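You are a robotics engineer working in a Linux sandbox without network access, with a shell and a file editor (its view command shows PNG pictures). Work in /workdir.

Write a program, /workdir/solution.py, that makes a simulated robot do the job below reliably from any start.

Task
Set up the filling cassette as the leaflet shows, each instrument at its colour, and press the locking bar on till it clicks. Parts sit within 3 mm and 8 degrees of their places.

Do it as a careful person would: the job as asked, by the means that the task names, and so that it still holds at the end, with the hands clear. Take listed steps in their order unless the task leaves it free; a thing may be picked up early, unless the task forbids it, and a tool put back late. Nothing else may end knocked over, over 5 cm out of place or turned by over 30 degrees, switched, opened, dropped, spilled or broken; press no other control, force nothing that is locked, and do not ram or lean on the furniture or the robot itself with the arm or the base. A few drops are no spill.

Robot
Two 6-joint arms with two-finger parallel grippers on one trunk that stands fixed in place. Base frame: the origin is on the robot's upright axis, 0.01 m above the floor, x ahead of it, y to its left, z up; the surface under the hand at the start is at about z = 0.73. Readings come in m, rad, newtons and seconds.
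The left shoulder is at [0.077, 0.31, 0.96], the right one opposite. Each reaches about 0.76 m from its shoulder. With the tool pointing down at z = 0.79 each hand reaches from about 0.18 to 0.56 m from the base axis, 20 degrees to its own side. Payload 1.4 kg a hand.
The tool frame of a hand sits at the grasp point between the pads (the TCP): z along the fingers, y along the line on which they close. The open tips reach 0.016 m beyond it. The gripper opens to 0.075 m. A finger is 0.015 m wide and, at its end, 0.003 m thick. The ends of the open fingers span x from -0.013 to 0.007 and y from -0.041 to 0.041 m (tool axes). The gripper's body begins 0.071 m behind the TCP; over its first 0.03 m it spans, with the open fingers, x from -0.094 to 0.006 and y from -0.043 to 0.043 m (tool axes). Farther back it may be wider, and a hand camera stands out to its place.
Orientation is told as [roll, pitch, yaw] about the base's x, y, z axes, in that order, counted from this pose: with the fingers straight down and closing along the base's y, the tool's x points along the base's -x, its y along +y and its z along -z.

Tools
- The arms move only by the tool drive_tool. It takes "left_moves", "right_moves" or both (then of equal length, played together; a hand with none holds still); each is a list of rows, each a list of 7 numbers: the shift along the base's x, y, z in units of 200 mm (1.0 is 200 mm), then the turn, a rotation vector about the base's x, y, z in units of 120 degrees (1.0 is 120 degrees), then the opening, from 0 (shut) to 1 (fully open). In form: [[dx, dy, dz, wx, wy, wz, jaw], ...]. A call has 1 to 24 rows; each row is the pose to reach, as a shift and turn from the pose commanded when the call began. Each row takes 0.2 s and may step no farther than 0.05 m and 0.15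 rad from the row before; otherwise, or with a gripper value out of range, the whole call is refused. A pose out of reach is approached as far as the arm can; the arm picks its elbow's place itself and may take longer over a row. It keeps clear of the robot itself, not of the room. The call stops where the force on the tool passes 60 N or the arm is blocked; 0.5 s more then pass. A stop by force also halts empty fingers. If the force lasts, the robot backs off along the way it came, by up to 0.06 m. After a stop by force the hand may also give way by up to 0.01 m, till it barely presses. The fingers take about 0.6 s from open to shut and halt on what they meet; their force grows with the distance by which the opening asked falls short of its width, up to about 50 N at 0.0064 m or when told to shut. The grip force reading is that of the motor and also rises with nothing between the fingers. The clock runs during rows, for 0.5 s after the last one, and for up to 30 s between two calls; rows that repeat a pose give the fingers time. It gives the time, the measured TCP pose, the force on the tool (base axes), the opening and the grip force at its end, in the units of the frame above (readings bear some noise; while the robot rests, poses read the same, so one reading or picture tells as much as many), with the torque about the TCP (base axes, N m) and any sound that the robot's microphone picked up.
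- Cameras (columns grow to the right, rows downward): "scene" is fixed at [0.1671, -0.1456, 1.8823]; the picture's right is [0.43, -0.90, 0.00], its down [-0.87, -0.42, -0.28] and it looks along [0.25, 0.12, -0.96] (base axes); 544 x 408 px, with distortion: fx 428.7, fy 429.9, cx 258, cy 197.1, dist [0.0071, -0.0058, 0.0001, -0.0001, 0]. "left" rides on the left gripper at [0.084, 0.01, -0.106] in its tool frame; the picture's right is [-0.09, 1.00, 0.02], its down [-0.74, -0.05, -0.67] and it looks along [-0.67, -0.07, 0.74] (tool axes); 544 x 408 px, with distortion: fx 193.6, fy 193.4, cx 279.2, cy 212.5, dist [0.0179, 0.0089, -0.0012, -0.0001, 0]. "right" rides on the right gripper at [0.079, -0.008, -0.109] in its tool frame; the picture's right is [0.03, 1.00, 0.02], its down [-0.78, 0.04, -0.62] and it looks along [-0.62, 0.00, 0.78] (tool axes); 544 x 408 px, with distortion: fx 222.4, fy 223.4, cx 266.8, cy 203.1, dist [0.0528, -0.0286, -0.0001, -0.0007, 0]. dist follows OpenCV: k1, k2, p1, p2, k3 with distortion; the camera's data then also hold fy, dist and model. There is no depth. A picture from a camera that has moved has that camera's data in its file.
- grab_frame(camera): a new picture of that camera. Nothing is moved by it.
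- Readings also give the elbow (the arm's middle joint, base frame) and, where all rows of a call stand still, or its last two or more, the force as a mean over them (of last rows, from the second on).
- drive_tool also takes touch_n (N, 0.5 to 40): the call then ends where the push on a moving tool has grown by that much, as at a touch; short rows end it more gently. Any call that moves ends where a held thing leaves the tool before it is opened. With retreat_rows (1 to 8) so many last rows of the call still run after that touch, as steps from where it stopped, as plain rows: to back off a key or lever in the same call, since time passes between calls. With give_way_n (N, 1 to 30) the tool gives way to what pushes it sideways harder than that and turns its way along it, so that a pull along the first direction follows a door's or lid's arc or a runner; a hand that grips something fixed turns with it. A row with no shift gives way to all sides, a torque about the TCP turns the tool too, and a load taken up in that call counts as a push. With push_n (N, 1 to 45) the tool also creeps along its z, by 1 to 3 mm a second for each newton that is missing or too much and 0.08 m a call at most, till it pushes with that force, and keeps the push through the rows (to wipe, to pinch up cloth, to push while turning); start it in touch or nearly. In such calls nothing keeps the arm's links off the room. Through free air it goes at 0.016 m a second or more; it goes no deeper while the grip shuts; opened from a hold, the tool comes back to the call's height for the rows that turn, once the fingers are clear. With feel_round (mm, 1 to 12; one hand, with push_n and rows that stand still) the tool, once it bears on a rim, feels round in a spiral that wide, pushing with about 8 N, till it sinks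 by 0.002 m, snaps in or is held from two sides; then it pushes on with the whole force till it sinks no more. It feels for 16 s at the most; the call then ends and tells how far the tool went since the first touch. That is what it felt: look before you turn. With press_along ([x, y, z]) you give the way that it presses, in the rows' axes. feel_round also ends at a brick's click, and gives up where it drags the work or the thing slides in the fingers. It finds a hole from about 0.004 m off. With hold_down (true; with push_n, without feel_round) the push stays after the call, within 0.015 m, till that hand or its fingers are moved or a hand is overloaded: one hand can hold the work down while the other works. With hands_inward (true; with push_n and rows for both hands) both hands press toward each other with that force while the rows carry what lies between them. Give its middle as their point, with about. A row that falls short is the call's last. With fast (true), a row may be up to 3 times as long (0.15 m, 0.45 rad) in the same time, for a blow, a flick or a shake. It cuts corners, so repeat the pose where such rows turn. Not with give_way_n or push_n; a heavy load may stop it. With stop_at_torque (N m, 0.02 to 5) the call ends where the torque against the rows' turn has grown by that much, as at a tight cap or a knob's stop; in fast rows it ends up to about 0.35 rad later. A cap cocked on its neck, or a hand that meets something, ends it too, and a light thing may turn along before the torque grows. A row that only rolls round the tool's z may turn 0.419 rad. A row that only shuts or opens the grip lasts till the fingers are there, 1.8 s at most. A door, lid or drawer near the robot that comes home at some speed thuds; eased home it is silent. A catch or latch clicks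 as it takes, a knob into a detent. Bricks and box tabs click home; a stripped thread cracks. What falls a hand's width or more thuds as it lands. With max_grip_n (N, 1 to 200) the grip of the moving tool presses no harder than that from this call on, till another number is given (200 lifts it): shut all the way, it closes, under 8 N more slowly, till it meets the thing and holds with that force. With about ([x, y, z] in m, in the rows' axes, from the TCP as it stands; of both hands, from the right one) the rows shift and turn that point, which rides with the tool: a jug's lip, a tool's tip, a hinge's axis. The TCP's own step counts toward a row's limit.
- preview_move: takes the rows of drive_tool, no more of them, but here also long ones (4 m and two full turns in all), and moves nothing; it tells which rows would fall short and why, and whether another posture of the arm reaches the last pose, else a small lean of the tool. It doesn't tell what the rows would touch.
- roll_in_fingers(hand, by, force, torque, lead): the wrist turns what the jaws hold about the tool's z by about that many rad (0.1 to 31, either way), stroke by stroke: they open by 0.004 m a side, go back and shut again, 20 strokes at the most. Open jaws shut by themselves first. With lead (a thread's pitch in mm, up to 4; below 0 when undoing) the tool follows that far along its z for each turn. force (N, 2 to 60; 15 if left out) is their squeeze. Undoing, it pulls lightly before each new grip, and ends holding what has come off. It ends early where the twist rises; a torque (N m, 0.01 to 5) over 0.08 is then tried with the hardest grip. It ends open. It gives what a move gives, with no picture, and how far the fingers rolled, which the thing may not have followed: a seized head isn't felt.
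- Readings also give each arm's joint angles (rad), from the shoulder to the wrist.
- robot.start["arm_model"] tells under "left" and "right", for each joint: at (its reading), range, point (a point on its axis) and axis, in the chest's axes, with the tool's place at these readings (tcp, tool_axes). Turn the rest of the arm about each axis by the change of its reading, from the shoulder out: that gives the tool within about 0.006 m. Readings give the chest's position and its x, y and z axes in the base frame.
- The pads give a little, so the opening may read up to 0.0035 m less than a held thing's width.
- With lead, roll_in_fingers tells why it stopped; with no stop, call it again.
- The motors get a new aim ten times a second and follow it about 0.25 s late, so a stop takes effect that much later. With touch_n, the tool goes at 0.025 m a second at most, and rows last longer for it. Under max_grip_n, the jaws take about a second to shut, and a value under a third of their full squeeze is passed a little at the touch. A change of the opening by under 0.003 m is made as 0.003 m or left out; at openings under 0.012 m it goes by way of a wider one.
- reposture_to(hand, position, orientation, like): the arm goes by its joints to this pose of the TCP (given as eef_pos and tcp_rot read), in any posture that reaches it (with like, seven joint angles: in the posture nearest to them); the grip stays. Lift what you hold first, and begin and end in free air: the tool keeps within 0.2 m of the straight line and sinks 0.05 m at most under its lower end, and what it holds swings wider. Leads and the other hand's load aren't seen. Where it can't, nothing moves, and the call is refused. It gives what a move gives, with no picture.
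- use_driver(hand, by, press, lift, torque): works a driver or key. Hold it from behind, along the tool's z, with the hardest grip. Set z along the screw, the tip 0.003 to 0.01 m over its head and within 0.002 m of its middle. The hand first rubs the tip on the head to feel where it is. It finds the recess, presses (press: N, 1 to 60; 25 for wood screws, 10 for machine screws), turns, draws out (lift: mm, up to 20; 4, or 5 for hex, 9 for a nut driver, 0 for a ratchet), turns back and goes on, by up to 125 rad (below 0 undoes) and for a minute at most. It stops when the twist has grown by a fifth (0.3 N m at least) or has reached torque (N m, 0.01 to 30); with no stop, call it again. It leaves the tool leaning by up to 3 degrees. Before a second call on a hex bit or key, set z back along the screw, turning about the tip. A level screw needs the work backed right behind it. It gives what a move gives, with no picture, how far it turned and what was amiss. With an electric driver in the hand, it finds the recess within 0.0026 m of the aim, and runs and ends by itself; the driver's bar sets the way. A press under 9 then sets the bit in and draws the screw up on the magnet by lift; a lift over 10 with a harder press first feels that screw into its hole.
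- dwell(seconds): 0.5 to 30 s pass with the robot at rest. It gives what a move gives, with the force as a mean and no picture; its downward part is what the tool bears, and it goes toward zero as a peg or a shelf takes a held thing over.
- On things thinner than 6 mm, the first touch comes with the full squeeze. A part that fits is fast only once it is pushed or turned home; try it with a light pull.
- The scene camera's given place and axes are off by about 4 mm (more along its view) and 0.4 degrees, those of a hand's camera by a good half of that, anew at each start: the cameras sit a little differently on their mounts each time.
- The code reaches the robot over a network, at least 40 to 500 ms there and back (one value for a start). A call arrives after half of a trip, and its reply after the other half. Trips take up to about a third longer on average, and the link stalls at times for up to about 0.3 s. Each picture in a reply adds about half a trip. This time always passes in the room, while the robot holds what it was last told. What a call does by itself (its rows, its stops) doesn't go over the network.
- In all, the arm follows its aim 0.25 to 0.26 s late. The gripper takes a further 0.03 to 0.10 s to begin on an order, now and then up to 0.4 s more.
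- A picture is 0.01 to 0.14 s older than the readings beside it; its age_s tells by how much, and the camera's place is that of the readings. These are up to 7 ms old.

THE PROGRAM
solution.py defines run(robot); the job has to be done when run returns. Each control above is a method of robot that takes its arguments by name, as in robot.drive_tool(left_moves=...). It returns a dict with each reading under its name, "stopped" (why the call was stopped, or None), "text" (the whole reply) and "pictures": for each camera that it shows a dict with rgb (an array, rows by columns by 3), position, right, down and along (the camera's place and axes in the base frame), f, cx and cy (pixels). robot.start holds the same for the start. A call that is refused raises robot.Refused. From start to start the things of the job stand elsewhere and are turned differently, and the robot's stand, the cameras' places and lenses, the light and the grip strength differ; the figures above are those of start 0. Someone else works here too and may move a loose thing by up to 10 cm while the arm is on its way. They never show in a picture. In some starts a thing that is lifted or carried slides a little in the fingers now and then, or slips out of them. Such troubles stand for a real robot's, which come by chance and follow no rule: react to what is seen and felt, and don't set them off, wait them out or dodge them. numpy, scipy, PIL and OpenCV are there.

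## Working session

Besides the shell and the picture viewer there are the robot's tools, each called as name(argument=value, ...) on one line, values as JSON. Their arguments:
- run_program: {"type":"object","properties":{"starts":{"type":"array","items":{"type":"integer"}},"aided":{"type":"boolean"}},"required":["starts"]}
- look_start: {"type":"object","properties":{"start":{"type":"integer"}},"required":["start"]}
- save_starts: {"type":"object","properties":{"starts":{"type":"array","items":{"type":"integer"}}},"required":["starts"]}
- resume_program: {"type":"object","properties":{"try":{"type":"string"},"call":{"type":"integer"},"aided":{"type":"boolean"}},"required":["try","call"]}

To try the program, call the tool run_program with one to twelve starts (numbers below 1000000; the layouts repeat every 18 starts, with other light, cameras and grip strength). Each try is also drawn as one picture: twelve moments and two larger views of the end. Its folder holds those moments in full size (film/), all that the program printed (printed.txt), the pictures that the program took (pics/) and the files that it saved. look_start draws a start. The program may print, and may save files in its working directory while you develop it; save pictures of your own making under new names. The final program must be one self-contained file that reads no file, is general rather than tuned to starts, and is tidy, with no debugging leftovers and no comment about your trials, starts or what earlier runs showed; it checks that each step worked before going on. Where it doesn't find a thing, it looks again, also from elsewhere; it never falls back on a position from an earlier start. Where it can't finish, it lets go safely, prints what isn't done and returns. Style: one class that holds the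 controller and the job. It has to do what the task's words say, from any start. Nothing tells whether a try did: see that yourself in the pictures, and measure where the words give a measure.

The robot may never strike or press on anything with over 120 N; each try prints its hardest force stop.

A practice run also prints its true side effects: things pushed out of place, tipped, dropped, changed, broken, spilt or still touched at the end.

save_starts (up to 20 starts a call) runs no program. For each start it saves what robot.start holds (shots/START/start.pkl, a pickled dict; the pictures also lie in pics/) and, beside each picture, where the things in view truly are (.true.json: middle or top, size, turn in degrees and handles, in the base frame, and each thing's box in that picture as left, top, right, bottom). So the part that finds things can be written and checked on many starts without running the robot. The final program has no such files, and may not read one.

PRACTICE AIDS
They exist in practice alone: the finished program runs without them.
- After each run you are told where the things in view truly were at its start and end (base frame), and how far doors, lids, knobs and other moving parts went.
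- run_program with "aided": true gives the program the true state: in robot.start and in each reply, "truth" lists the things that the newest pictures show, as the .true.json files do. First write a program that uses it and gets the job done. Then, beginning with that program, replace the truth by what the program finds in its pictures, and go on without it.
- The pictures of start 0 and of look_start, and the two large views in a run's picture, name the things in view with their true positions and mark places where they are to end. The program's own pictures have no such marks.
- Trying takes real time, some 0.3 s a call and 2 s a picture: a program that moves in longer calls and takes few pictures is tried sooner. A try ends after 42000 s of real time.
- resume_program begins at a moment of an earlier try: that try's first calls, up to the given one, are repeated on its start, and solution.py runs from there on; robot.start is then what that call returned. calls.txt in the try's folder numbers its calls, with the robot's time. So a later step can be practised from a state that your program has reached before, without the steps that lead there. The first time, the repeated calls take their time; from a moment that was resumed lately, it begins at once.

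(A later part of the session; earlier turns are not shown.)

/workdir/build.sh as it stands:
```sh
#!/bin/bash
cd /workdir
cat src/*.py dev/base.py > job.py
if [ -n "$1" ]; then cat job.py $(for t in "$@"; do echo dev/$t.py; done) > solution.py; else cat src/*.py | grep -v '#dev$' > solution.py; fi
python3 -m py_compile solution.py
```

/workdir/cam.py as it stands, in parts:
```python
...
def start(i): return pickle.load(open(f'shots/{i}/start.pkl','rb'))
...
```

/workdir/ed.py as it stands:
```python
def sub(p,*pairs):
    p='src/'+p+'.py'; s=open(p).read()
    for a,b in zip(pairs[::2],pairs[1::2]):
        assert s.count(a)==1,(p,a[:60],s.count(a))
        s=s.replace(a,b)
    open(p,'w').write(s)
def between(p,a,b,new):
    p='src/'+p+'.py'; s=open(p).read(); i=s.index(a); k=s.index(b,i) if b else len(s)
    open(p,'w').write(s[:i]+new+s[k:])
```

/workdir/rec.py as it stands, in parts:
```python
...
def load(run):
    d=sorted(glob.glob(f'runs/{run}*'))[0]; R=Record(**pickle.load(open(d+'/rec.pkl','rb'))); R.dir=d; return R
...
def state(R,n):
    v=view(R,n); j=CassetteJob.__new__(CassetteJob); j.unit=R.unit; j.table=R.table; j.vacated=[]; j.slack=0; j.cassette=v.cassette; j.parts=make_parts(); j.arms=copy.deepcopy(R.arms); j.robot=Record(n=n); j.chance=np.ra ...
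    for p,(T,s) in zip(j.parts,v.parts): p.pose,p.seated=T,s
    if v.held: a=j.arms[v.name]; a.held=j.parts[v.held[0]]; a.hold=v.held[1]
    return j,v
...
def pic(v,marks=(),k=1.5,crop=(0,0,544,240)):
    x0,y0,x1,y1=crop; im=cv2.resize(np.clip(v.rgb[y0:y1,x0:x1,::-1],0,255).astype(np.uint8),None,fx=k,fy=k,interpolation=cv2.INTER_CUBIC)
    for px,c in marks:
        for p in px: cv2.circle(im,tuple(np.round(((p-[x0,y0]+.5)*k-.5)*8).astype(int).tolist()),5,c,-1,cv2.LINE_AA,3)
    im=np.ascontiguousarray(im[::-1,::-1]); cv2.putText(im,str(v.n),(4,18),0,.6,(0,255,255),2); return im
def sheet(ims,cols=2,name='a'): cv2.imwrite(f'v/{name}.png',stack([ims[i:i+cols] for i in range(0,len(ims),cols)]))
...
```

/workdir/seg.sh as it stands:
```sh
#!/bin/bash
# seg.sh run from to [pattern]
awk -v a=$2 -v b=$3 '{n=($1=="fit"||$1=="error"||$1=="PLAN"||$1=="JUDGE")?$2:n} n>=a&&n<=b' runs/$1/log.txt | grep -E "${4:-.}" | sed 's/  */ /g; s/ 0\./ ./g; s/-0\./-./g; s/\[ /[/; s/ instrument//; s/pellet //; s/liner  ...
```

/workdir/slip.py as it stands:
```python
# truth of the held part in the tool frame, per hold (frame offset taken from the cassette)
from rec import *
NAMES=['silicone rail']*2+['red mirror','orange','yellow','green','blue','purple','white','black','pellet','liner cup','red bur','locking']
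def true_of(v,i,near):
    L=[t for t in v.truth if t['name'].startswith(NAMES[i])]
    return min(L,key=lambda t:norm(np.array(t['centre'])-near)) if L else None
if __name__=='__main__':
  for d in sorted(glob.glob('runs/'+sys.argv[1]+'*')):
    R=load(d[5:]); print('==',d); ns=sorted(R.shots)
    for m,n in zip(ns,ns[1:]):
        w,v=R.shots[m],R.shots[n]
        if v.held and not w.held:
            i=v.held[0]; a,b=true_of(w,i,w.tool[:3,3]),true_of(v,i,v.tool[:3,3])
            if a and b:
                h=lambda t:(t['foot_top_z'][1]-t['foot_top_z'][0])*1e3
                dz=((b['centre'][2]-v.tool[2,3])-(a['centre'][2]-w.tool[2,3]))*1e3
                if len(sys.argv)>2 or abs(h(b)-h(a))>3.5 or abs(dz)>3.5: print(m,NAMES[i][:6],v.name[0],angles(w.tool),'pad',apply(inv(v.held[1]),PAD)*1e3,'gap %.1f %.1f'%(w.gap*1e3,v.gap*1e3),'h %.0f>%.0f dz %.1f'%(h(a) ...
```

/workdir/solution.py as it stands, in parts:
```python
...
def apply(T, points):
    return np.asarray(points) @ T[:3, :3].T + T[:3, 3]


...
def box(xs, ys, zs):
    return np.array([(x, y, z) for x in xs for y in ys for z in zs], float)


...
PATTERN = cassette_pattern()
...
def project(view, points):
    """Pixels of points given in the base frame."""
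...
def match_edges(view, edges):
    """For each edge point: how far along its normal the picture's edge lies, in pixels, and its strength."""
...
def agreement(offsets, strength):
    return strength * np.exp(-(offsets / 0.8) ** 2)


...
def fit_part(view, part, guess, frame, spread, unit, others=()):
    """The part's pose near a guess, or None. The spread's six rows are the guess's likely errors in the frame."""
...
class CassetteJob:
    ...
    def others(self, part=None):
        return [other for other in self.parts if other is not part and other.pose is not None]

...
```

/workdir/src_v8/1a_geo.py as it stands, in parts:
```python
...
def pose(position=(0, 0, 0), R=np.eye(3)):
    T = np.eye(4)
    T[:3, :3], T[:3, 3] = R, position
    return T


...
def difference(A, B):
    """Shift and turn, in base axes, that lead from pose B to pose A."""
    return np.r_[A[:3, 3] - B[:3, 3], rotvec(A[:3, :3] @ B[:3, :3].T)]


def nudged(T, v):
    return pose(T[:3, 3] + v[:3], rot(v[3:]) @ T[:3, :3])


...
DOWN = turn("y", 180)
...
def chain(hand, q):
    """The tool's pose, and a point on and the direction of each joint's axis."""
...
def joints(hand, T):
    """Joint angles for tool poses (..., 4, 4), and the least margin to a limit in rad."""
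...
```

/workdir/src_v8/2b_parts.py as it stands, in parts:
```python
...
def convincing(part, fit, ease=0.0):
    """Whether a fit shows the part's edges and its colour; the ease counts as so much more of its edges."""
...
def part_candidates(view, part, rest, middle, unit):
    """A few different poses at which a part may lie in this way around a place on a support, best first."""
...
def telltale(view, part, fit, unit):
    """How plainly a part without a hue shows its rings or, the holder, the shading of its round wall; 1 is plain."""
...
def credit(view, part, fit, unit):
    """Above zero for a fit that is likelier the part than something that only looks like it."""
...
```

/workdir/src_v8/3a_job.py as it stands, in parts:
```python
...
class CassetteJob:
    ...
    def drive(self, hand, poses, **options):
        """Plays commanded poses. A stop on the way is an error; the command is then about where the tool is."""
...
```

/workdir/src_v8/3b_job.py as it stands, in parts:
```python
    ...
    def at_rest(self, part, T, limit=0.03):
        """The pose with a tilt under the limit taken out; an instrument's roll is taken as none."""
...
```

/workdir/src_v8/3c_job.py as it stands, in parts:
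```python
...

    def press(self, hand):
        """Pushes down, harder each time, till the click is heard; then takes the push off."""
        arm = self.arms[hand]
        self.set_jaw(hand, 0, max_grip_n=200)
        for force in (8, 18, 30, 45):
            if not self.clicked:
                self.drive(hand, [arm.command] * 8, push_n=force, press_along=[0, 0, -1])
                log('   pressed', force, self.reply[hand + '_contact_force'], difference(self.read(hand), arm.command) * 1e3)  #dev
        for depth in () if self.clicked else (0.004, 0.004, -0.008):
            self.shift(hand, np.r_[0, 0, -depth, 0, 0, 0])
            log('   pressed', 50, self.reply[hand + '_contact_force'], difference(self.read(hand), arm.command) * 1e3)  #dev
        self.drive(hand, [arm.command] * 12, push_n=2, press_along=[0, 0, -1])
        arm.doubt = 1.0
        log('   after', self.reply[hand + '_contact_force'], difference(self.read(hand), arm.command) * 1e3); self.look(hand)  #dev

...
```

```bash
cd /workdir && cat src/1a_geo.py > solution.py && cat >> solution.py <<'E'

K = 0.006
def run(robot):
    def show(t, r):
        print(t, np.round(np.array(r["right_eef_pos"])*1e3,1), np.round(np.degrees(r["right_tcp_rot"]),1), r["right_contact_force"], r["right_torque"], r.get("heard"), r["stopped"])
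    show(0, robot.start)
    hand = "right"
    T = pose(robot.start["right_eef_pos"], Rotation.from_euler("xyz", robot.start["right_tcp_rot"]).as_matrix()) @ DOWN
    q = joints(hand, T)[0]; lean = np.pi - q[1:4].sum(); print(lean)
    for f in (8, 18, 30, 45, 2):
        N = chain(hand, q + [0, 0, 0, K * lean * f, 0, 0])[0]
        d = difference(N, T) / ([0.2] * 3 + [np.radians(120)] * 3); T = N
        r = robot.drive_tool(right_moves=[[*map(float, d * min(1, (k + 1) / 4)), 0] for k in range(8 if f > 2 else 12)], push_n=f, press_along=[0, 0, -1]); show(f, r)
E
```

```text
(no output)
```

resume_program(try="035_start78", call=513)

```text
start 78: the program ran to its end; ended at 998 s after 5 calls; force stops 0; side effects: fc bar is still touched; picture: runs/040_start78/film.png
truly, at the start (base frame, m): filling cassette middle [0.527, -0.026, 0.761], turned -83.0 degrees; silicone rail middle [0.463, -0.393, 0.759], turned 100.0 degrees; silicone rail middle [0.494, -0.381, 0.759], turned 98.0 degrees; red mirror middle [0.499, 0.244, 0.764], turned -92.0 degrees; orange explorer middle [0.504, 0.335, 0.764], turned -92.0 degrees; yellow pocket probe middle [0.498, 0.184, 0.764], turned -92.0 degrees; green excavator middle [0.506, 0.395, 0.764], turned -92.0 degrees; blue plugger middle [0.503, 0.305, 0.764], turned -92.0 degrees; purple burnisher middle [0.505, 0.364, 0.764], turned 88.0 degrees; white liner applicator middle [0.499, 0.214, 0.764], turned 88.0 degrees; black composite paddle middle [0.501, 0.274, 0.764], turned -92.0 degrees; red bur stand middle [0.582, -0.289, 0.768], turned 151.0 degrees; liner cup middle [0.591, -0.36, 0.763], turned -59.0 degrees; pellet holder middle [0.616, -0.434, 0.767], turned 88.0 degrees; locking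 bar middle [0.54, -0.352, 0.759], turned 103.0 degrees; cream fittings tray middle [0.525, -0.366, 0.748], turned -73.0 degrees
truly, at the end (base frame, m): filling cassette middle [0.532, -0.024, 0.761], turned -84.0 degrees; silicone rail middle [0.571, 0.006, 0.759], turned 96.0 degrees; silicone rail middle [0.488, -0.003, 0.759], turned 96.0 degrees; red mirror middle [0.519, 0.096, 0.764], turned -84.0 degrees; orange explorer middle [0.521, 0.069, 0.764], turned -84.0 degrees; yellow pocket probe middle [0.526, 0.042, 0.764], turned -84.0 degrees; green excavator middle [0.528, 0.015, 0.764], turned -84.0 degrees; blue plugger middle [0.53, -0.012, 0.764], turned -84.0 degrees; purple burnisher middle [0.534, -0.039, 0.764], turned 96.0 degrees; white liner applicator middle [0.536, -0.066, 0.764], turned 96.0 degrees; black composite paddle middle [0.539, -0.093, 0.764], turned -84.0 degrees; red bur stand middle [0.603, -0.139, 0.768], turned 96.0 degrees; liner cup middle [0.542, -0.146, 0.763], turned 5.0 degrees; pellet holder middle [0.484, -0.151, 0.767], turned 154.0 degrees; locking bar middle [0.53, 0.001, 0.78], turned 96.0 degrees; cassette leaflet middle [0.818, -0.034, 0.875], turned -81.0 degrees
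0 [519.4   5.2 805.4] [  0.4 -27.1   7.8] [-0.4, 0.2, 3.1] [-0.02, -0.2, 0.05] None None
0.4292817498043551
8 [520.    5.4 803. ] [  0.4 -27.2   7.8] [-7.9, -5.1, 9.1] [0.16, -0.31, 0.03] None None
18 [520.2   5.5 800.8] [  0.4 -27.3   7.7] [-4.3, -0.6, 19.0] [0.1, -0.04, 0.01] None None
30 [517.5   3.8 793.5] [  0.1 -27.    7.8] [-6.3, -2.3, 27.4] [0.18, -0.15, -0.02] None None
45 [516.4   2.7 786.4] [ -0.3 -26.6   8. ] [-2.9, 0.9, 45.6] [0.03, 0.19, -0.04] snap None
2 [523.4   6.9 802.9] [  0.6 -28.2   7.5] [-8.4, -4.4, 5.0] [0.17, -0.39, 0.0] None None
```

```bash
cd /workdir && cp solution.py presstest.py && cp solution_v8.py solution.py
```

```text
(no output)
```

```bash
cd /workdir && python3 - <<'E'
from ed import *
sub('3c_job','''    def press(self, hand):
        """Pushes down, harder each time, till the click is heard; then takes the push off."""
        arm = self.arms[hand]
''','''    def push(self, hand, start, force, rows):
        """Pushes down from a commanded pose. The wrist turns against its lean, so that the work is not shoved away."""
        command, q = self.arms[hand].command, joints(hand, start)[0]
        braced = q + [0, 0, 0, 0.006 * force * (np.pi - q[1:4].sum()), 0, 0]
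        change = difference(nudged(start, difference(chain(hand, braced)[0], chain(hand, q)[0])), command)
        poses = [nudged(command, change * min(2 * (k + 1) / rows, 1)) for k in range(rows)]
        self.drive(hand, poses, push_n=force, press_along=[0, 0, -1])

    def press(self, hand):
        """Pushes down, harder each time, till the click is heard; then takes the push off."""
        arm, start = self.arms[hand], self.arms[hand].command
''','''self.drive(hand, [arm.command] * 8, push_n=force, press_along=[0, 0, -1])''','''self.push(hand, start, force, 8)''',
'''self.drive(hand, [arm.command] * 12, push_n=2, press_along=[0, 0, -1])''','''self.push(hand, start, 2, 12)''')
import glob
for f in sorted(glob.glob('runs/035*/calls.txt')+glob.glob('runs/023*/calls.txt')):
    g=[int(l.split()[0]) for l in open(f) if 'grab' in l]; print(f.split('/')[1],g[-2]+1,g[-1]-g[-2]-7,sorted(glob.glob(f[:-9]+'pics/*png'))[-2][-9:])
E
sed -i 's|min(1, (k + 1) / 4)|min(1, (k + 1) / (4 if f > 2 else 6))|' presstest.py
```

```text
023_start60 463 1 right.png
023_start61 448 4 right.png
023_start62 424 3 right.png
023_start63 457 2 right.png
023_start64 542 2 right.png
023_start65 530 4 right.png
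023_start66 509 1 right.png
023_start67 429 4 right.png
023_start68 469 3 right.png
023_start69 512 1 right.png
035_start70 484 1 right.png
035_start71 452 2 right.png
035_start72 483 4 right.png
035_start73 465 5 right.png
035_start74 419 1 right.png
035_start75 402 3 right.png
035_start76 469 0 right.png
035_start77 437 5 right.png
035_start78 513 4 right.png
035_start79 440 3 right.png
035_start80 437 2 right.png
035_start81 476 3 right.png
```

```bash
cd /workdir && ./build.sh full && echo built
```

```text
built
```

run_program(starts=[72,73,77,78], aided=true)

```text
start 72: the program ran to its end; ended at 908 s after 485 calls; force stops 0; side effects: none; picture: runs/041_start72/film.png
truly, at the start (base frame, m): filling cassette middle [0.468, -0.162, 0.749], turned 98.0 degrees; silicone rail middle [0.468, -0.479, 0.747], turned 89.0 degrees; silicone rail middle [0.501, -0.474, 0.747], turned 93.0 degrees; red mirror middle [0.487, 0.116, 0.752], turned -84.0 degrees; orange explorer middle [0.478, 0.206, 0.752], turned -84.0 degrees; yellow pocket probe middle [0.493, 0.056, 0.752], turned -84.0 degrees; green excavator middle [0.471, 0.266, 0.752], turned -84.0 degrees; blue plugger middle [0.481, 0.176, 0.752], turned -84.0 degrees; purple burnisher middle [0.49, 0.086, 0.752], turned -84.0 degrees; white liner applicator middle [0.475, 0.235, 0.752], turned -84.0 degrees; black composite paddle middle [0.484, 0.145, 0.752], turned -84.0 degrees; red bur stand middle [0.608, -0.372, 0.756], turned 10.0 degrees; liner cup middle [0.587, -0.458, 0.751], turned -168.0 degrees; pellet holder middle [0.626, -0.559, 0.754], turned -9.0 degrees; locking bar middle [0.546, -0.482, 0.747], turned 99.0 degrees; cream fittings tray middle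 [0.531, -0.472, 0.736], turned -87.0 degrees
truly, at the end (base frame, m): filling cassette middle [0.469, -0.16, 0.749], turned 98.0 degrees; silicone rail middle [0.514, -0.179, 0.747], turned 98.0 degrees; silicone rail middle [0.432, -0.19, 0.747], turned 98.0 degrees; red mirror middle [0.486, -0.277, 0.752], turned 98.0 degrees; orange explorer middle [0.482, -0.25, 0.752], turned -82.0 degrees; yellow pocket probe middle [0.479, -0.224, 0.752], turned -82.0 degrees; green excavator middle [0.473, -0.197, 0.752], turned -82.0 degrees; blue plugger middle [0.471, -0.171, 0.752], turned -82.0 degrees; purple burnisher middle [0.466, -0.144, 0.752], turned -82.0 degrees; white liner applicator middle [0.464, -0.118, 0.752], turned -82.0 degrees; black composite paddle middle [0.46, -0.091, 0.752], turned -82.0 degrees; red bur stand middle [0.396, -0.047, 0.756], turned 98.0 degrees; liner cup middle [0.456, -0.039, 0.751], turned -72.0 degrees; pellet holder middle [0.514, -0.031, 0.755], turned 73.0 degrees; locking bar middle [0.472, -0.184, 0.768], turned 98.0 degrees; cream fittings tray middle [0.531, -0.472, 0.736], turned -87.0 degrees
The cassette is set up, and the locking bar has clicked.
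real 1071 s, 485 calls, 156 pictures, not seated: []

start 73: the program ran to its end; ended at 809 s after 433 calls; force stops 0; side effects: none; picture: runs/041_start73/film.png
truly, at the start (base frame, m): filling cassette middle [0.45, 0.002, 0.751], turned -86.0 degrees; silicone rail middle [0.385, -0.34, 0.749], turned 97.0 degrees; silicone rail middle [0.416, -0.331, 0.749], turned -79.0 degrees; red mirror middle [0.427, 0.271, 0.754], turned -79.0 degrees; orange explorer middle [0.41, 0.362, 0.754], turned -79.0 degrees; yellow pocket probe middle [0.439, 0.211, 0.754], turned -79.0 degrees; green excavator middle [0.399, 0.421, 0.754], turned -79.0 degrees; blue plugger middle [0.416, 0.332, 0.754], turned -79.0 degrees; purple burnisher middle [0.433, 0.241, 0.754], turned -79.0 degrees; white liner applicator middle [0.405, 0.391, 0.754], turned -79.0 degrees; black composite paddle middle [0.422, 0.301, 0.754], turned -79.0 degrees; red bur stand middle [0.515, -0.25, 0.758], turned 154.0 degrees; liner cup middle [0.506, -0.304, 0.753], turned 144.0 degrees; pellet holder middle [0.529, -0.395, 0.756], turned 120.0 degrees; locking bar middle [0.471, -0.321, 0.749], turned 95.0 degrees; cream fittings tray middle [0.455, -0.322, 0.738], turned -85.0 degrees
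truly, at the end (base frame, m): filling cassette middle [0.451, 0.002, 0.751], turned -86.0 degrees; silicone rail middle [0.406, 0.025, 0.749], turned 94.0 degrees; silicone rail middle [0.491, 0.031, 0.749], turned -86.0 degrees; red mirror middle [0.442, 0.123, 0.754], turned -86.0 degrees; orange explorer middle [0.443, 0.097, 0.754], turned -86.0 degrees; yellow pocket probe middle [0.447, 0.068, 0.754], turned -86.0 degrees; green excavator middle [0.448, 0.041, 0.754], turned -86.0 degrees; blue plugger middle [0.449, 0.014, 0.754], turned -86.0 degrees; purple burnisher middle [0.451, -0.013, 0.754], turned -86.0 degrees; white liner applicator middle [0.455, -0.04, 0.754], turned -86.0 degrees; black composite paddle middle [0.457, -0.068, 0.754], turned -86.0 degrees; red bur stand middle [0.517, -0.117, 0.758], turned -86.0 degrees; liner cup middle [0.457, -0.122, 0.753], turned -151.0 degrees; pellet holder middle [0.397, -0.125, 0.757], turned -176.0 degrees; locking bar middle [0.449, 0.027, 0.771], turned 94.0 degrees; grey drying tray middle [0.419, 0.316, 0.746], turned -79.0 degrees
The cassette is set up, and the locking bar has clicked.
real 981 s, 433 calls, 146 pictures, not seated: []

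start 77: the program ran to its end; ended at 748 s after 435 calls; force stops 0; side effects: none; picture: runs/041_start77/film.png
truly, at the start (base frame, m): filling cassette middle [0.414, 0.006, 0.761], turned -87.0 degrees; silicone rail middle [0.347, -0.31, 0.759], turned 95.0 degrees; silicone rail middle [0.394, -0.318, 0.759], turned -80.0 degrees; red mirror middle [0.45, 0.264, 0.765], turned -89.0 degrees; orange explorer middle [0.448, 0.354, 0.765], turned -89.0 degrees; yellow pocket probe middle [0.452, 0.204, 0.765], turned -89.0 degrees; green excavator middle [0.447, 0.413, 0.765], turned -89.0 degrees; blue plugger middle [0.451, 0.234, 0.765], turned -89.0 degrees; purple burnisher middle [0.449, 0.324, 0.765], turned -89.0 degrees; white liner applicator middle [0.448, 0.383, 0.765], turned -89.0 degrees; black composite paddle middle [0.45, 0.293, 0.765], turned -89.0 degrees; red bur stand middle [0.513, -0.244, 0.769], turned -58.0 degrees; liner cup middle [0.516, -0.322, 0.763], turned 93.0 degrees; pellet holder middle [0.534, -0.367, 0.767], turned 61.0 degrees; locking bar middle [0.465, -0.305, 0.757], turned 92.0 degrees; cream fittings tray middle [0.445, -0.309, 0.748], turned -84.0 degrees
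truly, at the end (base frame, m): filling cassette middle [0.414, 0.006, 0.761], turned -87.0 degrees; silicone rail middle [0.371, 0.029, 0.759], turned 93.0 degrees; silicone rail middle [0.454, 0.033, 0.759], turned -87.0 degrees; red mirror middle [0.406, 0.124, 0.764], turned -88.0 degrees; orange explorer middle [0.409, 0.097, 0.764], turned -87.0 degrees; yellow pocket probe middle [0.411, 0.071, 0.764], turned -88.0 degrees; green excavator middle [0.412, 0.044, 0.764], turned -87.0 degrees; blue plugger middle [0.413, 0.017, 0.764], turned -88.0 degrees; purple burnisher middle [0.413, -0.01, 0.764], turned -88.0 degrees; white liner applicator middle [0.416, -0.036, 0.764], turned -87.0 degrees; black composite paddle middle [0.417, -0.063, 0.764], turned -87.0 degrees; red bur stand middle [0.476, -0.112, 0.769], turned 93.0 degrees; liner cup middle [0.417, -0.115, 0.764], turned 155.0 degrees; pellet holder middle [0.358, -0.117, 0.767], turned 123.0 degrees; locking bar middle [0.412, 0.031, 0.781], turned 93.0 degrees; cream fittings tray middle [0.445, -0.309, 0.748], turned -84.0 degrees
The cassette is set up, and the locking bar has clicked.
real 925 s, 435 calls, 149 pictures, not seated: []

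start 78: the program ran to its end; ended at 1306 s after 618 calls; force stops 0; side effects: none; picture: runs/041_start78/film.png
truly, at the start (base frame, m): filling cassette middle [0.527, -0.026, 0.761], turned -83.0 degrees; silicone rail middle [0.463, -0.393, 0.759], turned 100.0 degrees; silicone rail middle [0.494, -0.381, 0.759], turned 98.0 degrees; red mirror middle [0.499, 0.244, 0.764], turned -92.0 degrees; orange explorer middle [0.504, 0.335, 0.764], turned -92.0 degrees; yellow pocket probe middle [0.498, 0.184, 0.764], turned -92.0 degrees; green excavator middle [0.506, 0.395, 0.764], turned -92.0 degrees; blue plugger middle [0.503, 0.305, 0.764], turned -92.0 degrees; purple burnisher middle [0.505, 0.364, 0.764], turned 88.0 degrees; white liner applicator middle [0.499, 0.214, 0.764], turned 88.0 degrees; black composite paddle middle [0.501, 0.274, 0.764], turned -92.0 degrees; red bur stand middle [0.582, -0.289, 0.768], turned 151.0 degrees; liner cup middle [0.591, -0.36, 0.763], turned -59.0 degrees; pellet holder middle [0.616, -0.434, 0.767], turned 88.0 degrees; locking bar middle [0.54, -0.352, 0.759], turned 103.0 degrees; cream fittings tray middle [0.525, -0.366, 0.748], turned -73.0 degrees
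truly, at the end (base frame, m): filling cassette middle [0.535, -0.024, 0.761], turned -83.0 degrees; silicone rail middle [0.574, 0.006, 0.759], turned 97.0 degrees; silicone rail middle [0.491, -0.004, 0.759], turned 97.0 degrees; red mirror middle [0.519, 0.095, 0.764], turned -83.0 degrees; orange explorer middle [0.524, 0.069, 0.764], turned -83.0 degrees; yellow pocket probe middle [0.528, 0.042, 0.764], turned -83.0 degrees; green excavator middle [0.531, 0.015, 0.764], turned -83.0 degrees; blue plugger middle [0.533, -0.012, 0.764], turned -83.0 degrees; purple burnisher middle [0.537, -0.039, 0.764], turned 97.0 degrees; white liner applicator middle [0.54, -0.065, 0.764], turned 97.0 degrees; black composite paddle middle [0.544, -0.093, 0.764], turned -83.0 degrees; red bur stand middle [0.606, -0.138, 0.768], turned 97.0 degrees; liner cup middle [0.547, -0.146, 0.763], turned 7.0 degrees; pellet holder middle [0.487, -0.152, 0.767], turned 155.0 degrees; locking bar middle [0.532, 0.001, 0.78], turned 97.0 degrees; cream fittings tray middle [0.525, -0.366, 0.748], turned -73.0 degrees
The cassette is set up, and the locking bar has clicked.
real 1600 s, 618 calls, 203 pictures, not seated: []
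```

```bash
cd /workdir && ./build.sh && grep "pressed\|after\|SETBACK\|SLID" runs/041_start*/log.txt | cut -c6-; grep -h JUDGE runs/041_start73/log.txt
```

```text
041_start72/log.txt:SETBACK 262 the blue instrument has moved
041_start72/log.txt:   SLID 380
041_start72/log.txt:   pressed 8 [3.0, 0.7, 10.0] [  2.6   0.8   1.1   5.4 -15.4  -6. ]
041_start72/log.txt:   pressed 18 [0.5, -1.3, 20.5] [  6.8   1.9   0.2   7.3 -29.9  -4.8]
041_start72/log.txt:   pressed 30 [-4.3, -1.6, 29.0] [  9.2   3.5  -4.7   9.1 -36.9  -1.7]
041_start72/log.txt:   pressed 45 [-8.2, -2.9, 47.0] [ 12.5   3.6 -10.   12.8 -45.   -4.2]
041_start72/log.txt:   after [3.2, 1.2, 4.8] [ 0.8  0.3  0.5 -0.5 -5.5 -2.9]
041_start73/log.txt:   SLID 112
041_start73/log.txt:   SLID 137
041_start73/log.txt:   SLID 238
041_start73/log.txt:   SLID 382
041_start73/log.txt:   pressed 8 [0.9, 1.9, 10.5] [ 1.5  0.9  0.   4.2 -4.3  6.3]
041_start73/log.txt:   pressed 18 [-3.1, -2.6, 19.0] [ 3.   2.3 -1.8  9.5 -8.7  4.8]
041_start73/log.txt:   pressed 30 [0.0, -0.2, 28.6] [  3.8   2.5  -5.9  13.6 -15.2   4.6]
041_start73/log.txt:   pressed 45 [-8.1, -6.3, 44.7] [  4.7   4.  -13.5  15.2 -15.9   5.6]
041_start73/log.txt:   after [-6.0, -4.8, 2.5] [-0.6  0.4  0.1  1.2  4.4  6.8]
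041_start77/log.txt:   SLID 128
041_start77/log.txt:   SLID 264
041_start77/log.txt:   pressed 8 [2.1, 2.1, 10.3] [ 0.   1.6  1.8  4.2 -9.1  3.6]
041_start77/log.txt:   pressed 18 [-1.9, -2.2, 17.5] [  1.2   2.4  -0.3   7.7 -13.3   4.3]
041_start77/log.txt:   pressed 30 [0.0, 1.1, 28.8] [  1.3   2.2  -4.2   9.9 -13.9   3.6]
041_start77/log.txt:   pressed 45 [4.7, 5.1, 45.8] [  0.7   2.8 -12.1   8.6 -12.7   6.2]
041_start77/log.txt:   after [2.1, 2.3, 4.4] [-0.6  0.1  1.2  1.3  1.6  2.8]
041_start78/log.txt:SETBACK 84 the cassette is not where it was
041_start78/log.txt:SETBACK 113 the cassette is not where it was
041_start78/log.txt:SETBACK 475 the pellet holder is not where it was
041_start78/log.txt:   SLID 507
041_start78/log.txt:   SLID 510
041_start78/log.txt:   SLID 532
041_start78/log.txt:   pressed 8 [-8.1, -4.1, 9.6] [  4.4   3.    3.6  13.5 -19.5   0.4]
041_start78/log.txt:   pressed 18 [-0.4, 0.5, 18.8] [  9.4   6.5   2.7  28.6 -42.5  -0.6]
041_start78/log.txt:   pressed 30 [-6.5, -2.2, 27.7] [ 13.5   9.1  -2.4  43.1 -64.2  -0.9]
041_start78/log.txt:   pressed 45 [-2.8, 0.5, 47.0] [ 20.1  14.1  -8.9  56.4 -92.2  -4.7]
041_start78/log.txt:   after [1.8, 1.8, 4.7] [  5.3   2.8   2.9  10.9 -25.2  -4.8]
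  JUDGE 69 rail True [0.3 0.2 0. ] 0.49
  JUDGE 94 rail True [ 0.  -0.2  0. ] 0.56
  JUDGE 123 red instrument True [ 1.2 -0.2  0. ] 0.50
  JUDGE 151 orange instrument True [-0.8  0.8 -0. ] 0.52
  JUDGE 176 yellow instrument True [ 0.8 -0.2  0. ] 0.60
  JUDGE 198 green instrument True [-0.5 -0.3  0. ] 0.31
  JUDGE 222 blue instrument True [-0.4 -0.2  0. ] 0.34
  JUDGE 247 purple instrument True [-0.6  0.4  0. ] 0.30
  JUDGE 272 white instrument True [ 0.8 -0.5  0. ] 0.57
  JUDGE 297 black instrument False [-3.4 -0.5 -0. ] 0.61
  JUDGE 299 black instrument False [-3.6 -0.4  0. ] 0.53
  JUDGE 319 black instrument True [1.2 0.2 0. ] 0.62
  JUDGE 341 pellet holder True [0.1 0.6 0. ] 0.81
  JUDGE 363 liner cup True [ 0.8  0.1 -0. ] 0.61
  JUDGE 392 bur stand True [-0.5 -0.4  0. ] 0.60
  JUDGE 395 rail True [-0.1  0.   0. ] 0.51
  JUDGE 395 rail True [-0.3 -0.6  0. ] 0.54
  JUDGE 395 red instrument True [0.9 0.2 0. ] 0.45
  JUDGE 395 orange instrument True [-0.8  0.6 -0. ] 0.53
  JUDGE 395 yellow instrument True [ 1.  -0.3 -0. ] 0.60
  JUDGE 395 green instrument True [-0.2 -0.3  0. ] 0.36
  JUDGE 397 blue instrument True [-0.7 -0.2  0. ] 0.43
  JUDGE 397 purple instrument True [-0.7  0.6 -0. ] 0.39
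  JUDGE 397 white instrument True [0.9 0.4 0. ] 0.57
  JUDGE 397 black instrument True [1.1 0.2 0. ] 0.48
  JUDGE 400 pellet holder True [0.1 0.5 0. ] 0.78
  JUDGE 400 liner cup True [0.9 0.2 0. ] 0.65
  JUDGE 400 bur stand True [-0.5 -0.5  0. ] 0.45
  JUDGE 431 locking bar True [ 0.2 -0.2  0. ] 0.65
```

```bash
cd /workdir && ./seg.sh 041_start78 40 175 'SETBACK|PLAN|cassette|JUDGE|error|down' | head -90; ./seg.sh 041_start78 440 560 'SETBACK|PLAN|JUDGE|found|confirm|search|down' ; OMP_NUM_THREADS=1 python3 rec.py 041_start78 84 113 475
```

```text
PLAN 65 rail right yaw 10 pitch 30 roll 0 > yaw 6 pitch 30 roll 0 cost 1.1 [-. . 19.4] 
 cassette [. -. -.6 -2. 5.7 -3. ]
 error 78 [-1.7 2.9 22.9 10. -1.4 11. ]
 cassette [-.9 1.7 -.4 -.4 .7 2.9]
 error 80 [-1.6 -.1 12.8 -2. . -2.5]
 cassette [-.2 -.1 -.1 -.1 .1 -.4]
 error 82 [.2 .2 11.3 -7.8 -1. -3.7]
 cassette None
 cassette None
 cassette None
SETBACK 84 the cassette is not where it was
PLAN 96 rail right yaw 10 pitch 30 roll -0 > yaw 7 pitch 30 roll -0 cost 1.5 [. -. 19.4] 
 cassette [.2 -3.2 -1. -2.7 6.8 -7.4]
 error 108 [4.2 2. 25.8 -.3 -3.5 16.2]
 cassette [.2 .2 . .4 -.2 .2]
 error 111 [.4 -.5 11.3 -5.8 -2.1 .6]
 cassette None
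 cassette None
 cassette None
SETBACK 113 the cassette is not where it was
PLAN 123 rail right yaw 10 pitch 30 roll -0 > yaw 7 pitch 30 roll -0 cost 1.5 [. -. 19.4] 
 cassette [.7 .6 -1.2 -2.7 6.6 -5. ]
 error 135 [1.8 4.1 25.4 9.4 -4.1 14.3]
 cassette [-.1 .8 .4 1. -.6 2. ]
 error 141 [-2.4 2.4 7.7 -6.8 2.9 -.7]
 cassette [-.4 .4 -.3 -.6 .7 1. ]
 error 143 [-.9 -.8 12.8 3.3 2.7 -2.3]
 cassette [-.5 1.2 -.4 .7 .8 1.6]
 error 145 [-1.4 .1 .2 -9.7 3.1 -2. ]
 down 1.4 .5 [-2.5, -1.5, 1.0]
 cassette [.9 -2.2 .3 .1 2.9 -2. ]
 JUDGE 150 rail True [0.7 . . ] .56
PLAN 150 rail right yaw 8 pitch 15 roll -0 > yaw 7 pitch 14 roll -0 cost .2 [-. -. 18.4] 
 cassette [.3 -.2 .9 2.2 -6. .3]
 error 163 [1.4 1.7 23.2 -5.7 2.4 4. ]
 cassette [-.3 1.3 .8 1.6 -1.3 1.8]
 error 167 [-1.6 1.1 8.1 1.8 2.1 .1]
 cassette [-. .4 -.3 -.1 -.3 .4]
 error 169 [-1. . 9.8 .9 1.4 -.7]
 cassette [-.8 .6 -.4 -.6 1. 1.7]
 error 171 [-1.5 .6 1.7 -13.9 1.3 -.9]
 down 1.6 1.8 [-.1, .0, 1.4]
 cassette [.2 -.4 .9 -.1 .6 .2]
 down .5 .5 [-.3, -.4, 1.5]
 JUDGE 452 black False [-3.8 -.2 . ] .47
PLAN 452 black right yaw 7 pitch 20 roll -11 > yaw 7 pitch 20 roll -11 cost 3.8 [20.8 .1 .5] 
 JUDGE 454 black False [-3.9 -.3 . ] .51
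 JUDGE 472 black True [.2 -.6 . ] .46
PLAN 472 holder right yaw -79 pitch -25 roll 15 > yaw -6 pitch 42 roll 6 cost 6.3 [-1.5 5.7 21.8] [441.4 -339.5 751.3]
SETBACK 475 the holder is not where it was
 search holder [422.7 -465.9]
 search holder [492.7 -465.9]
 search holder [347.7 -465.9]
 found 481 holder [453.6 -524.5 760.9] [0. 1. .]
 confirm 483 [-.58, -.54]
 search holder [420. -370.]
 search holder [540. -540.]
 found 487 holder [598.2 -441. 746.5] [-. -. 1.]
PLAN 487 holder right yaw -15 pitch 25 roll -0 > yaw 52 pitch 25 roll 0 cost .8 [-. . 22.8] 
 down 1.8 1.2 [-2.1, -1.9, 1.4]
 JUDGE 520 holder True [-.4 -1.1 -. ] .59
PLAN 520 cup right yaw -0 pitch 15 roll -0 > yaw 67 pitch 15 roll 1 cost .3 [-. . 19.] 
 down 1.0 2.9 [-.1, .4, 1.2]
 JUDGE 551 cup True [.6 -.3 -. ] .52
PLAN 551 bur stand right yaw 61 pitch 25 roll 0 > yaw 7 pitch 24 roll -0 cost 2.5 [. . 18.7] 
```

View /workdir/v/a.png

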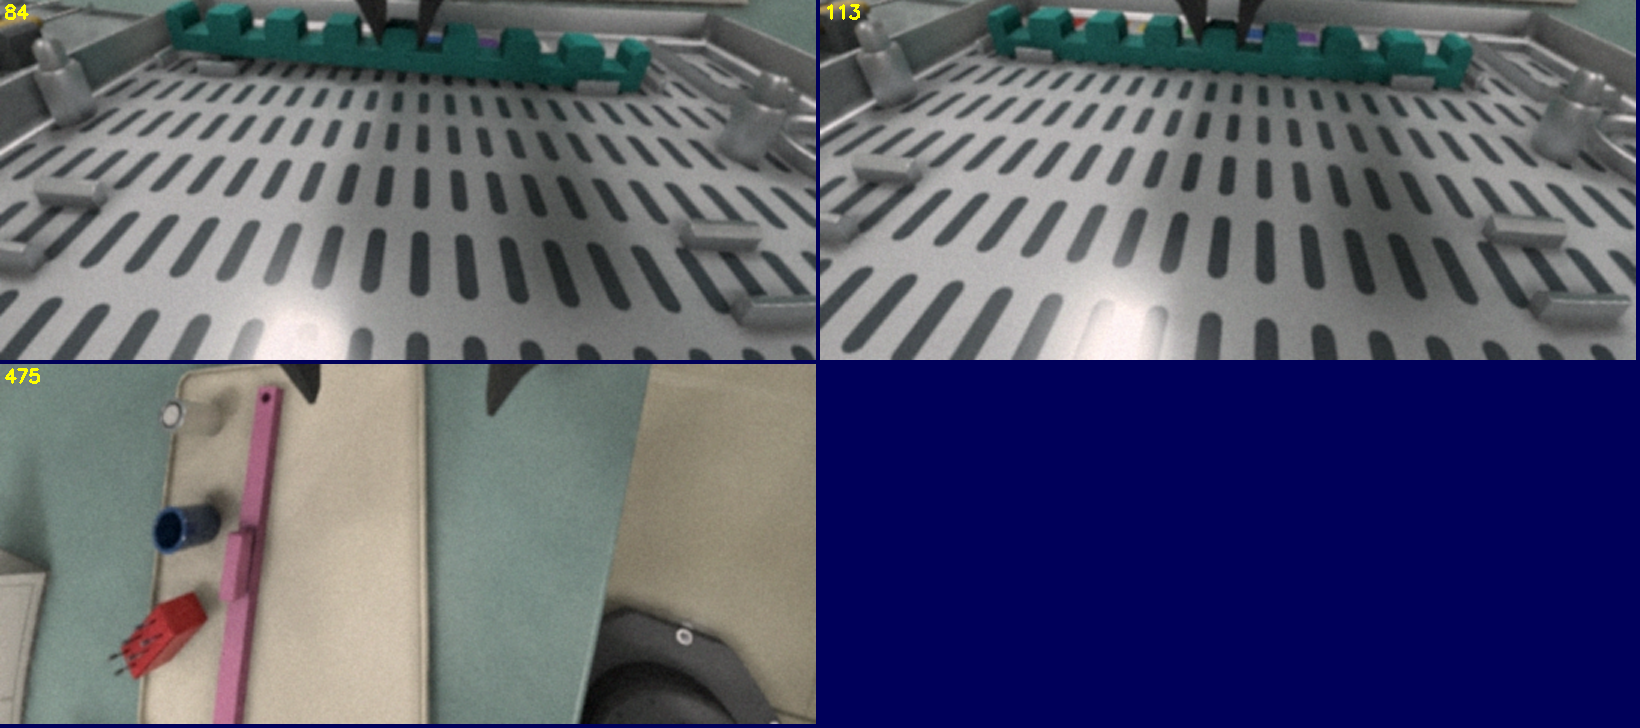

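```bash
cd /workdir && md5sum solution.py && cat rec.py | head -60; cat > q21.py <<'E'
from slip import *
np.set_printoptions(precision=2,suppress=True)
R=load('041_start78')
for n in (80,82,84,111,113,143,145):
    j,view=state(R,n); unit=j.unit; guess=j.cassette
    fit = fit_part(view, PATTERN, guess, view.tool, np.diag([.0025] * 3 + [2.5 * .0025] * 3), unit, j.others())
    points = apply(inv(fit.pose), fit.edges.points) / unit
    unique = (points[:, 2] > 1) | (abs(points[:, 1]) > 70)
    points, normals, weights = points[unique], fit.edges.normals[unique], fit.edges.weights[unique]
    scores = []
    for step in box((0, -10, 10, -20, 20, -30, 30), (0, -20, 20), (0,)):
        edges = Record(pixels=project(view, apply(fit.pose, (points + step) * unit)), normals=normals)
        scores.append(weights @ agreement(*match_edges(view, edges)) / (weights.sum() + 5))
    print(n,'%.2f'%fit.edge,difference(fit.pose,guess)*1e3,'w %.0f s0 %.2f others %.2f'%(weights.sum(),scores[0],max(scores[1:])))
E
OMP_NUM_THREADS=1 python3 q21.py; ./seg.sh 041_start78 30 66 'search|found|confirm'; grep -c "cassette is not where" runs/0[1-4]*/log.txt | grep -v ":0"
```

```text
24b96ae1d8895f1821a9cf71f7ed43da  solution.py
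import os,sys; os.environ['OFFLINE']='1'
from job import *
import pickle,glob,time
from tomo import stack
np.set_printoptions(precision=1,suppress=True,linewidth=200)
def load(run):
    d=sorted(glob.glob(f'runs/{run}*'))[0]; R=Record(**pickle.load(open(d+'/rec.pkl','rb'))); R.dir=d; return R
def view(R,n):
    v=copy.copy(R.shots[n]); v.rgb=v.rgb.astype(np.float32)*(1 if v.balance is None else v.balance); v.free=np.unpackbits(v.free).reshape(408,544).astype(np.float32); v.maps={}; return v
def state(R,n):
    v=view(R,n); j=CassetteJob.__new__(CassetteJob); j.unit=R.unit; j.table=R.table; j.vacated=[]; j.slack=0; j.cassette=v.cassette; j.parts=make_parts(); j.arms=copy.deepcopy(R.arms); j.robot=Record(n=n); j.chance=np.random.default_rng(0)
    for p,(T,s) in zip(j.parts,v.parts): p.pose,p.seated=T,s
    if v.held: a=j.arms[v.name]; a.held=j.parts[v.held[0]]; a.hold=v.held[1]
    return j,v
def thing(v,name):
    L=[t for t in v.truth if t['name'].startswith(name)]; return L[0] if L else None
def pic(v,marks=(),k=1.5,crop=(0,0,544,240)):
    x0,y0,x1,y1=crop; im=cv2.resize(np.clip(v.rgb[y0:y1,x0:x1,::-1],0,255).astype(np.uint8),None,fx=k,fy=k,interpolation=cv2.INTER_CUBIC)
    for px,c in marks:
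        for p in px: cv2.circle(im,tuple(np.round(((p-[x0,y0]+.5)*k-.5)*8).astype(int).tolist()),5,c,-1,cv2.LINE_AA,3)
    im=np.ascontiguousarray(im[::-1,::-1]); cv2.putText(im,str(v.n),(4,18),0,.6,(0,255,255),2); return im
def sheet(ims,cols=2,name='a'): cv2.imwrite(f'v/{name}.png',stack([ims[i:i+cols] for i in range(0,len(ims),cols)]))
if __name__=='__main__':
    R=load(sys.argv[1]); ns=[min(R.shots,key=lambda m:abs(m-int(n))) for n in sys.argv[2:]]; big=len(ns)<=6
    sheet([pic(view(R,n),k=1.5 if big else 1) for n in ns],2 if big else 3)
80 0.75 [-0.92  1.67 -0.41 -0.41  0.75  2.85] w 114 s0 0.34 others 0.32
82 0.75 [-0.25 -0.12 -0.09 -0.17  0.12 -0.46] w 104 s0 0.32 others 0.28
84 0.75 [ 3.03  0.44 -1.   -1.19  2.93 11.53] w 66 s0 0.25 others 0.21
111 0.75 [ 0.19  0.18  0.04  0.34 -0.09  0.28] w 126 s0 0.30 others 0.28
113 0.76 [-0.29 -0.14 -0.31 -0.35  1.21  0.19] w 78 s0 0.25 others 0.22
143 0.75 [-0.42  0.43 -0.33 -0.65  0.74  1.05] w 130 s0 0.33 others 0.29
145 0.76 [-0.49  1.21 -0.42  0.67  0.84  1.62] w 85 s0 0.27 others 0.22
 found 37 rail [451.2 -397.1 747.7] [0. . 1.]
 found 37 rail [482.1 -385.5 747.1] [ . -. 1.]
 found 37 cup [578.8 -364.7 744.8] [-. -. 1.]
 found 37 bur stand [570.7 -293.2 744.5] [0. . 1.]
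 found 37 locking bar [528. -357. 745.9] [-. . 1.]
 search red [520.5 268.7]
 found 40 red [494.7 242.6 762.7] [0. . 1.]
 found 40 orange [499. 333.6 761.4] [0. . 1.]
 found 40 yellow [494.8 179. 755.4] [0. . 1.]
 found 40 green [507.4 398. 755.4] [0. . 1.]
 found 40 blue [504.2 304.2 754.1] [0. . 1.]
 found 40 purple [505.8 366.5 753.9] [0. . 1.]
 found 40 white [495.5 210. 755.3] [0. . 1.]
 found 40 black [498.4 271.5 757.4] [0. . 1.]
 search holder [522.2 -359.5]
 search holder [592.2 -359.5]
 search holder [447.2 -359.5]
 search holder [540. -200.]
 found 49 holder [611.5 -169.4 761.6] [ .1 -1. .1]
 confirm 51 [-.36, -.32]
 search holder [540. -540.]
 search holder [420. -200.]
 search holder [420. -540.]
 search holder [300. -370.]
 search holder [300. -200.]
 search holder [300. -540.]
 found 63 holder [420.9 -466.7 759.6] [-. 1. -.]
 confirm 65 [-.26, -.27, -.35, -.35]
 found 63 holder [422.7 -465.9 757.9] [-. 1. .]
runs/011_start10/log.txt:2
runs/011_start9/log.txt:3
runs/012_start0/log.txt:3
runs/012_start3/log.txt:1
runs/012_start8/log.txt:4
runs/012_start9/log.txt:1
runs/014_start1/log.txt:1
runs/014_start9/log.txt:1
runs/020_start28/log.txt:1
runs/020_start29/log.txt:1
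runs/022_start30/log.txt:1
runs/022_start35/log.txt:1
runs/033_start60/log.txt:1
runs/041_start78/log.txt:2
```

```bash
cd /workdir && cat > q22.py <<'E'
from slip import *
np.set_printoptions(precision=1,suppress=True)
R=load('041_start78')
j,v=state(R,min(n for n in R.shots if n>490)); T0=j.parts[10].pose; print(T0[:3,3]*1e3)
ims=[]
for n in (37,43,45,47,53,475,479,487):
    n=min(R.shots,key=lambda m:abs(m-n)); j,v=state(R,n); p=j.parts[10]; p.pose=None
    fit=j.fit(v,p,j.at_rest(p,T0),pose(T0[:3,3]),np.diag([.004,.004,.004,.005,.005,1e-4]))
    c=part_candidates(v,p,np.eye(4),np.r_[.522,-.36,j.table+.005],j.unit)
    print(n,(fit.pose-T0)[:3,3]*1e3,'sh %.2f e %.2f t %.2f f %.2f'%(fit.share,fit.edge,fit.tint,fit.fill),convincing(p,fit),'cr %.2f tell %.2f'%(credit(v,p,fit,j.unit),telltale(v,p,fit,j.unit)),[int(norm((T-fit.pose)[:2,3])*1e3) for T in c])
    x,y=project(v,apply(fit.pose,[[0,0,.017]]))[0].astype(int); x=np.clip(x,35,509); y=np.clip(y,35,373)
    ims+=[pic(v,k=5,crop=(x-35,y-35,x+35,y+35)),pic(v,[(fit.edges.pixels,(0,0,255))],k=5,crop=(x-35,y-35,x+35,y+35))]
sheet(ims,4)
E
OMP_NUM_THREADS=1 python3 q22.py | grep -v "^ *fit"; sed -n 48,100p src/2b_parts.py; grep -n "def likeness" -A32 src/2a_vis.py
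```

```text
[ 601.  -440.5  745. ]
37 [ 2.   2.1 -0.1] sh 0.94 e 0.38 t 0.12 f 0.88 True cr -0.17 tell 0.36 [81, 3, 149, 192, 108, 79, 154, 172, 120]
43 [ 1.4 -0.1  0.4] sh 0.63 e 0.39 t 0.11 f 0.86 True cr -0.16 tell 0.43 [78, 2, 136, 210, 153, 131, 175, 193, 167]
45 [0.5 1.7 1. ] sh 1.00 e 0.42 t 0.15 f 0.90 True cr -0.04 tell 0.55 [78, 1, 117, 122, 128, 72, 141, 98, 61]
47 [ 1.8 -1.2  1.8] sh 1.00 e 0.42 t 0.04 f 0.84 True cr -0.31 tell 0.10 [82, 1, 146, 217, 130, 228, 140, 186, 156]
53 [-0.2  0.  -1.4] sh 1.00 e 0.35 t 0.04 f 0.84 False cr -0.35 tell 0.18 [67, 7, 196, 150, 129, 215, 94, 46, 156]
475 [-0.2  2.5 -1. ] sh 1.00 e 0.41 t 0.14 f 0.87 True cr -0.00 tell 0.69 [76, 7, 96, 86, 170, 160, 113, 83, 124]
479 [ 0.5  0.5 -1. ] sh 1.00 e 0.30 t 0.08 f 0.85 False cr -0.35 tell 0.21 [5, 77, 83, 215, 48, 85, 115, 97, 193]
487 [-0.5  0.4 -0.4] sh 1.00 e 0.43 t 0.15 f 0.89 True cr -0.01 tell 0.61 [74, 2, 134, 85, 147, 81, 23, 168, 33]
def gradients(image, sigma):
    smooth = blur(image, sigma)
    return cv2.Sobel(smooth, -1, 1, 0, ksize=1) / 2, cv2.Sobel(smooth, -1, 0, 1, ksize=1) / 2


def edge_tensor(view, sigma):
    """Strength and direction of the picture's edges, above their local mean."""
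    if sigma not in view.maps:
        gx, gy = gradients(np.log(view.rgb + 25), 0.6)
        tensor = np.stack([(gx * gx).mean(-1), (gx * gy).mean(-1), (gy * gy).mean(-1)], -1)
        strength = np.sqrt(tensor[..., :1] + tensor[..., 2:])
        tensor *= view.free[..., None] / ((strength + 0.01) * (strength + 0.08))
        view.maps[sigma] = blur(tensor, 0.7 * sigma) - blur(tensor, 3 * sigma)
    return view.maps[sigma]


def search_edges(view, edges, slopes, colour, start, width, sigma):
    """Random search for the move, in spreads, that lays the outline on the picture's edges and colour."""
    rng = np.random.default_rng(0)
    across = (slopes * edges.normals[..., None]).sum(1)
    leverage = (across @ inv(across.T * edges.weights @ across + 20 * np.eye(6)) * across).sum(1)
    importance = np.cumsum(edges.weights * (leverage + 1e-9) ** 0.7)
    chosen = np.searchsorted(importance, (np.arange(200) + 0.5) / 200 * importance[-1])
    nx, ny = edges.normals[chosen].T
    outward = -2.5 * sigma * edges.tinted[chosen]
    factors = np.stack([nx * nx, 2 * nx * ny, ny * ny], -1) * 2, np.stack([nx * outward, ny * outward], -1)
    images = edge_tensor(view, sigma), np.stack(gradients(likeness(view, colour), sigma), -1) * view.free[..., None]
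    tries = rng.normal(size=(1500, 6)) @ width
    tries[0] = 0
    for _ in range(4):
        pixels = edges.pixels[chosen] + np.einsum("ijk,nk->nij", slopes[chosen], tries, optimize=True)
        score = sum(sample(image, pixels).reshape(len(tries), -1) @ factor.ravel() / len(chosen)
                    for image, factor in zip(images, factors))
        best = tries[np.argsort(0.008 * ((start + tries) ** 2).sum(1) - score)[:25]]
        jitter = rng.multivariate_normal(np.zeros(6), np.cov(best.T) / 2, 500)
        tries = np.vstack([best, best[rng.integers(25, size=500)] + jitter])
    return tries[0]


def match_edges(view, edges):
    """For each edge point: how far along its normal the picture's edge lies, in pixels, and its strength."""
    steps = np.arange(-6, 7) / 2
    tangents = edges.normals[:, ::-1] * [1, -1]
    profile = sum(sample(view.rgb, (edges.pixels + side * tangents)[:, None] + steps[:, None] * edges.normals[:, None])
                  for side in (-1, 0, 1)) / 3
    slope = norm(profile[:, 2:] - profile[:, :-2], axis=-1) / (profile.mean((1, 2))[:, None] + 25)
    peaks = (slope[:, 1:-1] >= slope[:, :-2]) & (slope[:, 1:-1] > slope[:, 2:])
    best = (peaks * slope[:, 1:-1] * np.exp(-steps[2:-2] ** 2 / 3)).argmax(1)
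    rows = np.arange(len(best))
    offsets = steps[best + 2] + peak_offset(slope[rows, best], slope[rows, best + 1], slope[rows, best + 2]) / 2
    strength = peaks[rows, best] * slope[rows, best + 1]
    return np.clip(offsets, -3, 3), strength ** 2 / (strength ** 2 + 0.1 ** 2)

47:def likeness(view, colour):
48-    """From 0 to 1: how much each pixel looks like this colour. "line" stands for thin dark lines."""
49-    if colour not in view.maps:
50-        rgb = blur(view.rgb, 0.6)
51-        a, b = rgb[..., 0] - 0.5 * (rgb[..., 1] + rgb[..., 2]), 0.866 * (rgb[..., 1] - rgb[..., 2])
52-        saturation = np.hypot(a, b) / (rgb.max(-1) + 12)
53-        light = np.log(view.rgb.mean(-1) + 15)
54-        if colour in HUES:
55-            hue, width, usual = HUES[colour]
56-            off = wrap(np.arctan2(b, a) - np.radians(hue)) / np.radians(width)
57-            result = np.clip((saturation / usual - 0.5) / 0.4, 0, 1) * np.exp(-0.25 * np.square(off * off))
58-        else:
59-            if colour == "line":
60-                contrast = 2.5 * cv2.morphologyEx(light, cv2.MORPH_BLACKHAT, np.ones((5, 5)))
61-            elif colour == "black":
62-                contrast = 1.2 * (cv2.blur(light, (41, 41)) - light) + 0.2
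63-            else:
64-                contrast = 1.5 * (light - cv2.blur(light, (41, 41))) + 0.35
65-            result = np.clip(contrast, 0, 1) * np.clip((0.24 - saturation) / 0.12, 0, 1)
66-        view.maps[colour] = result.astype(np.float32)
67-    return view.maps[colour]
68-
69-
70-def peak_offset(before, at, after):
71-    return 0.5 * (before - after) / np.minimum(before + after - 2 * at, -1e-9)
72-
73-
74-def finger_tips(views):
75-    """Where the camera, as it is said to sit, sees the middle between the open finger tips."""
76-    view = views[0]
77-    image = np.percentile([v.rgb.max(-1) for v in views], 70, axis=0).astype(np.float32)
78-    tips = []
79-    for side in (-1, 1):
```

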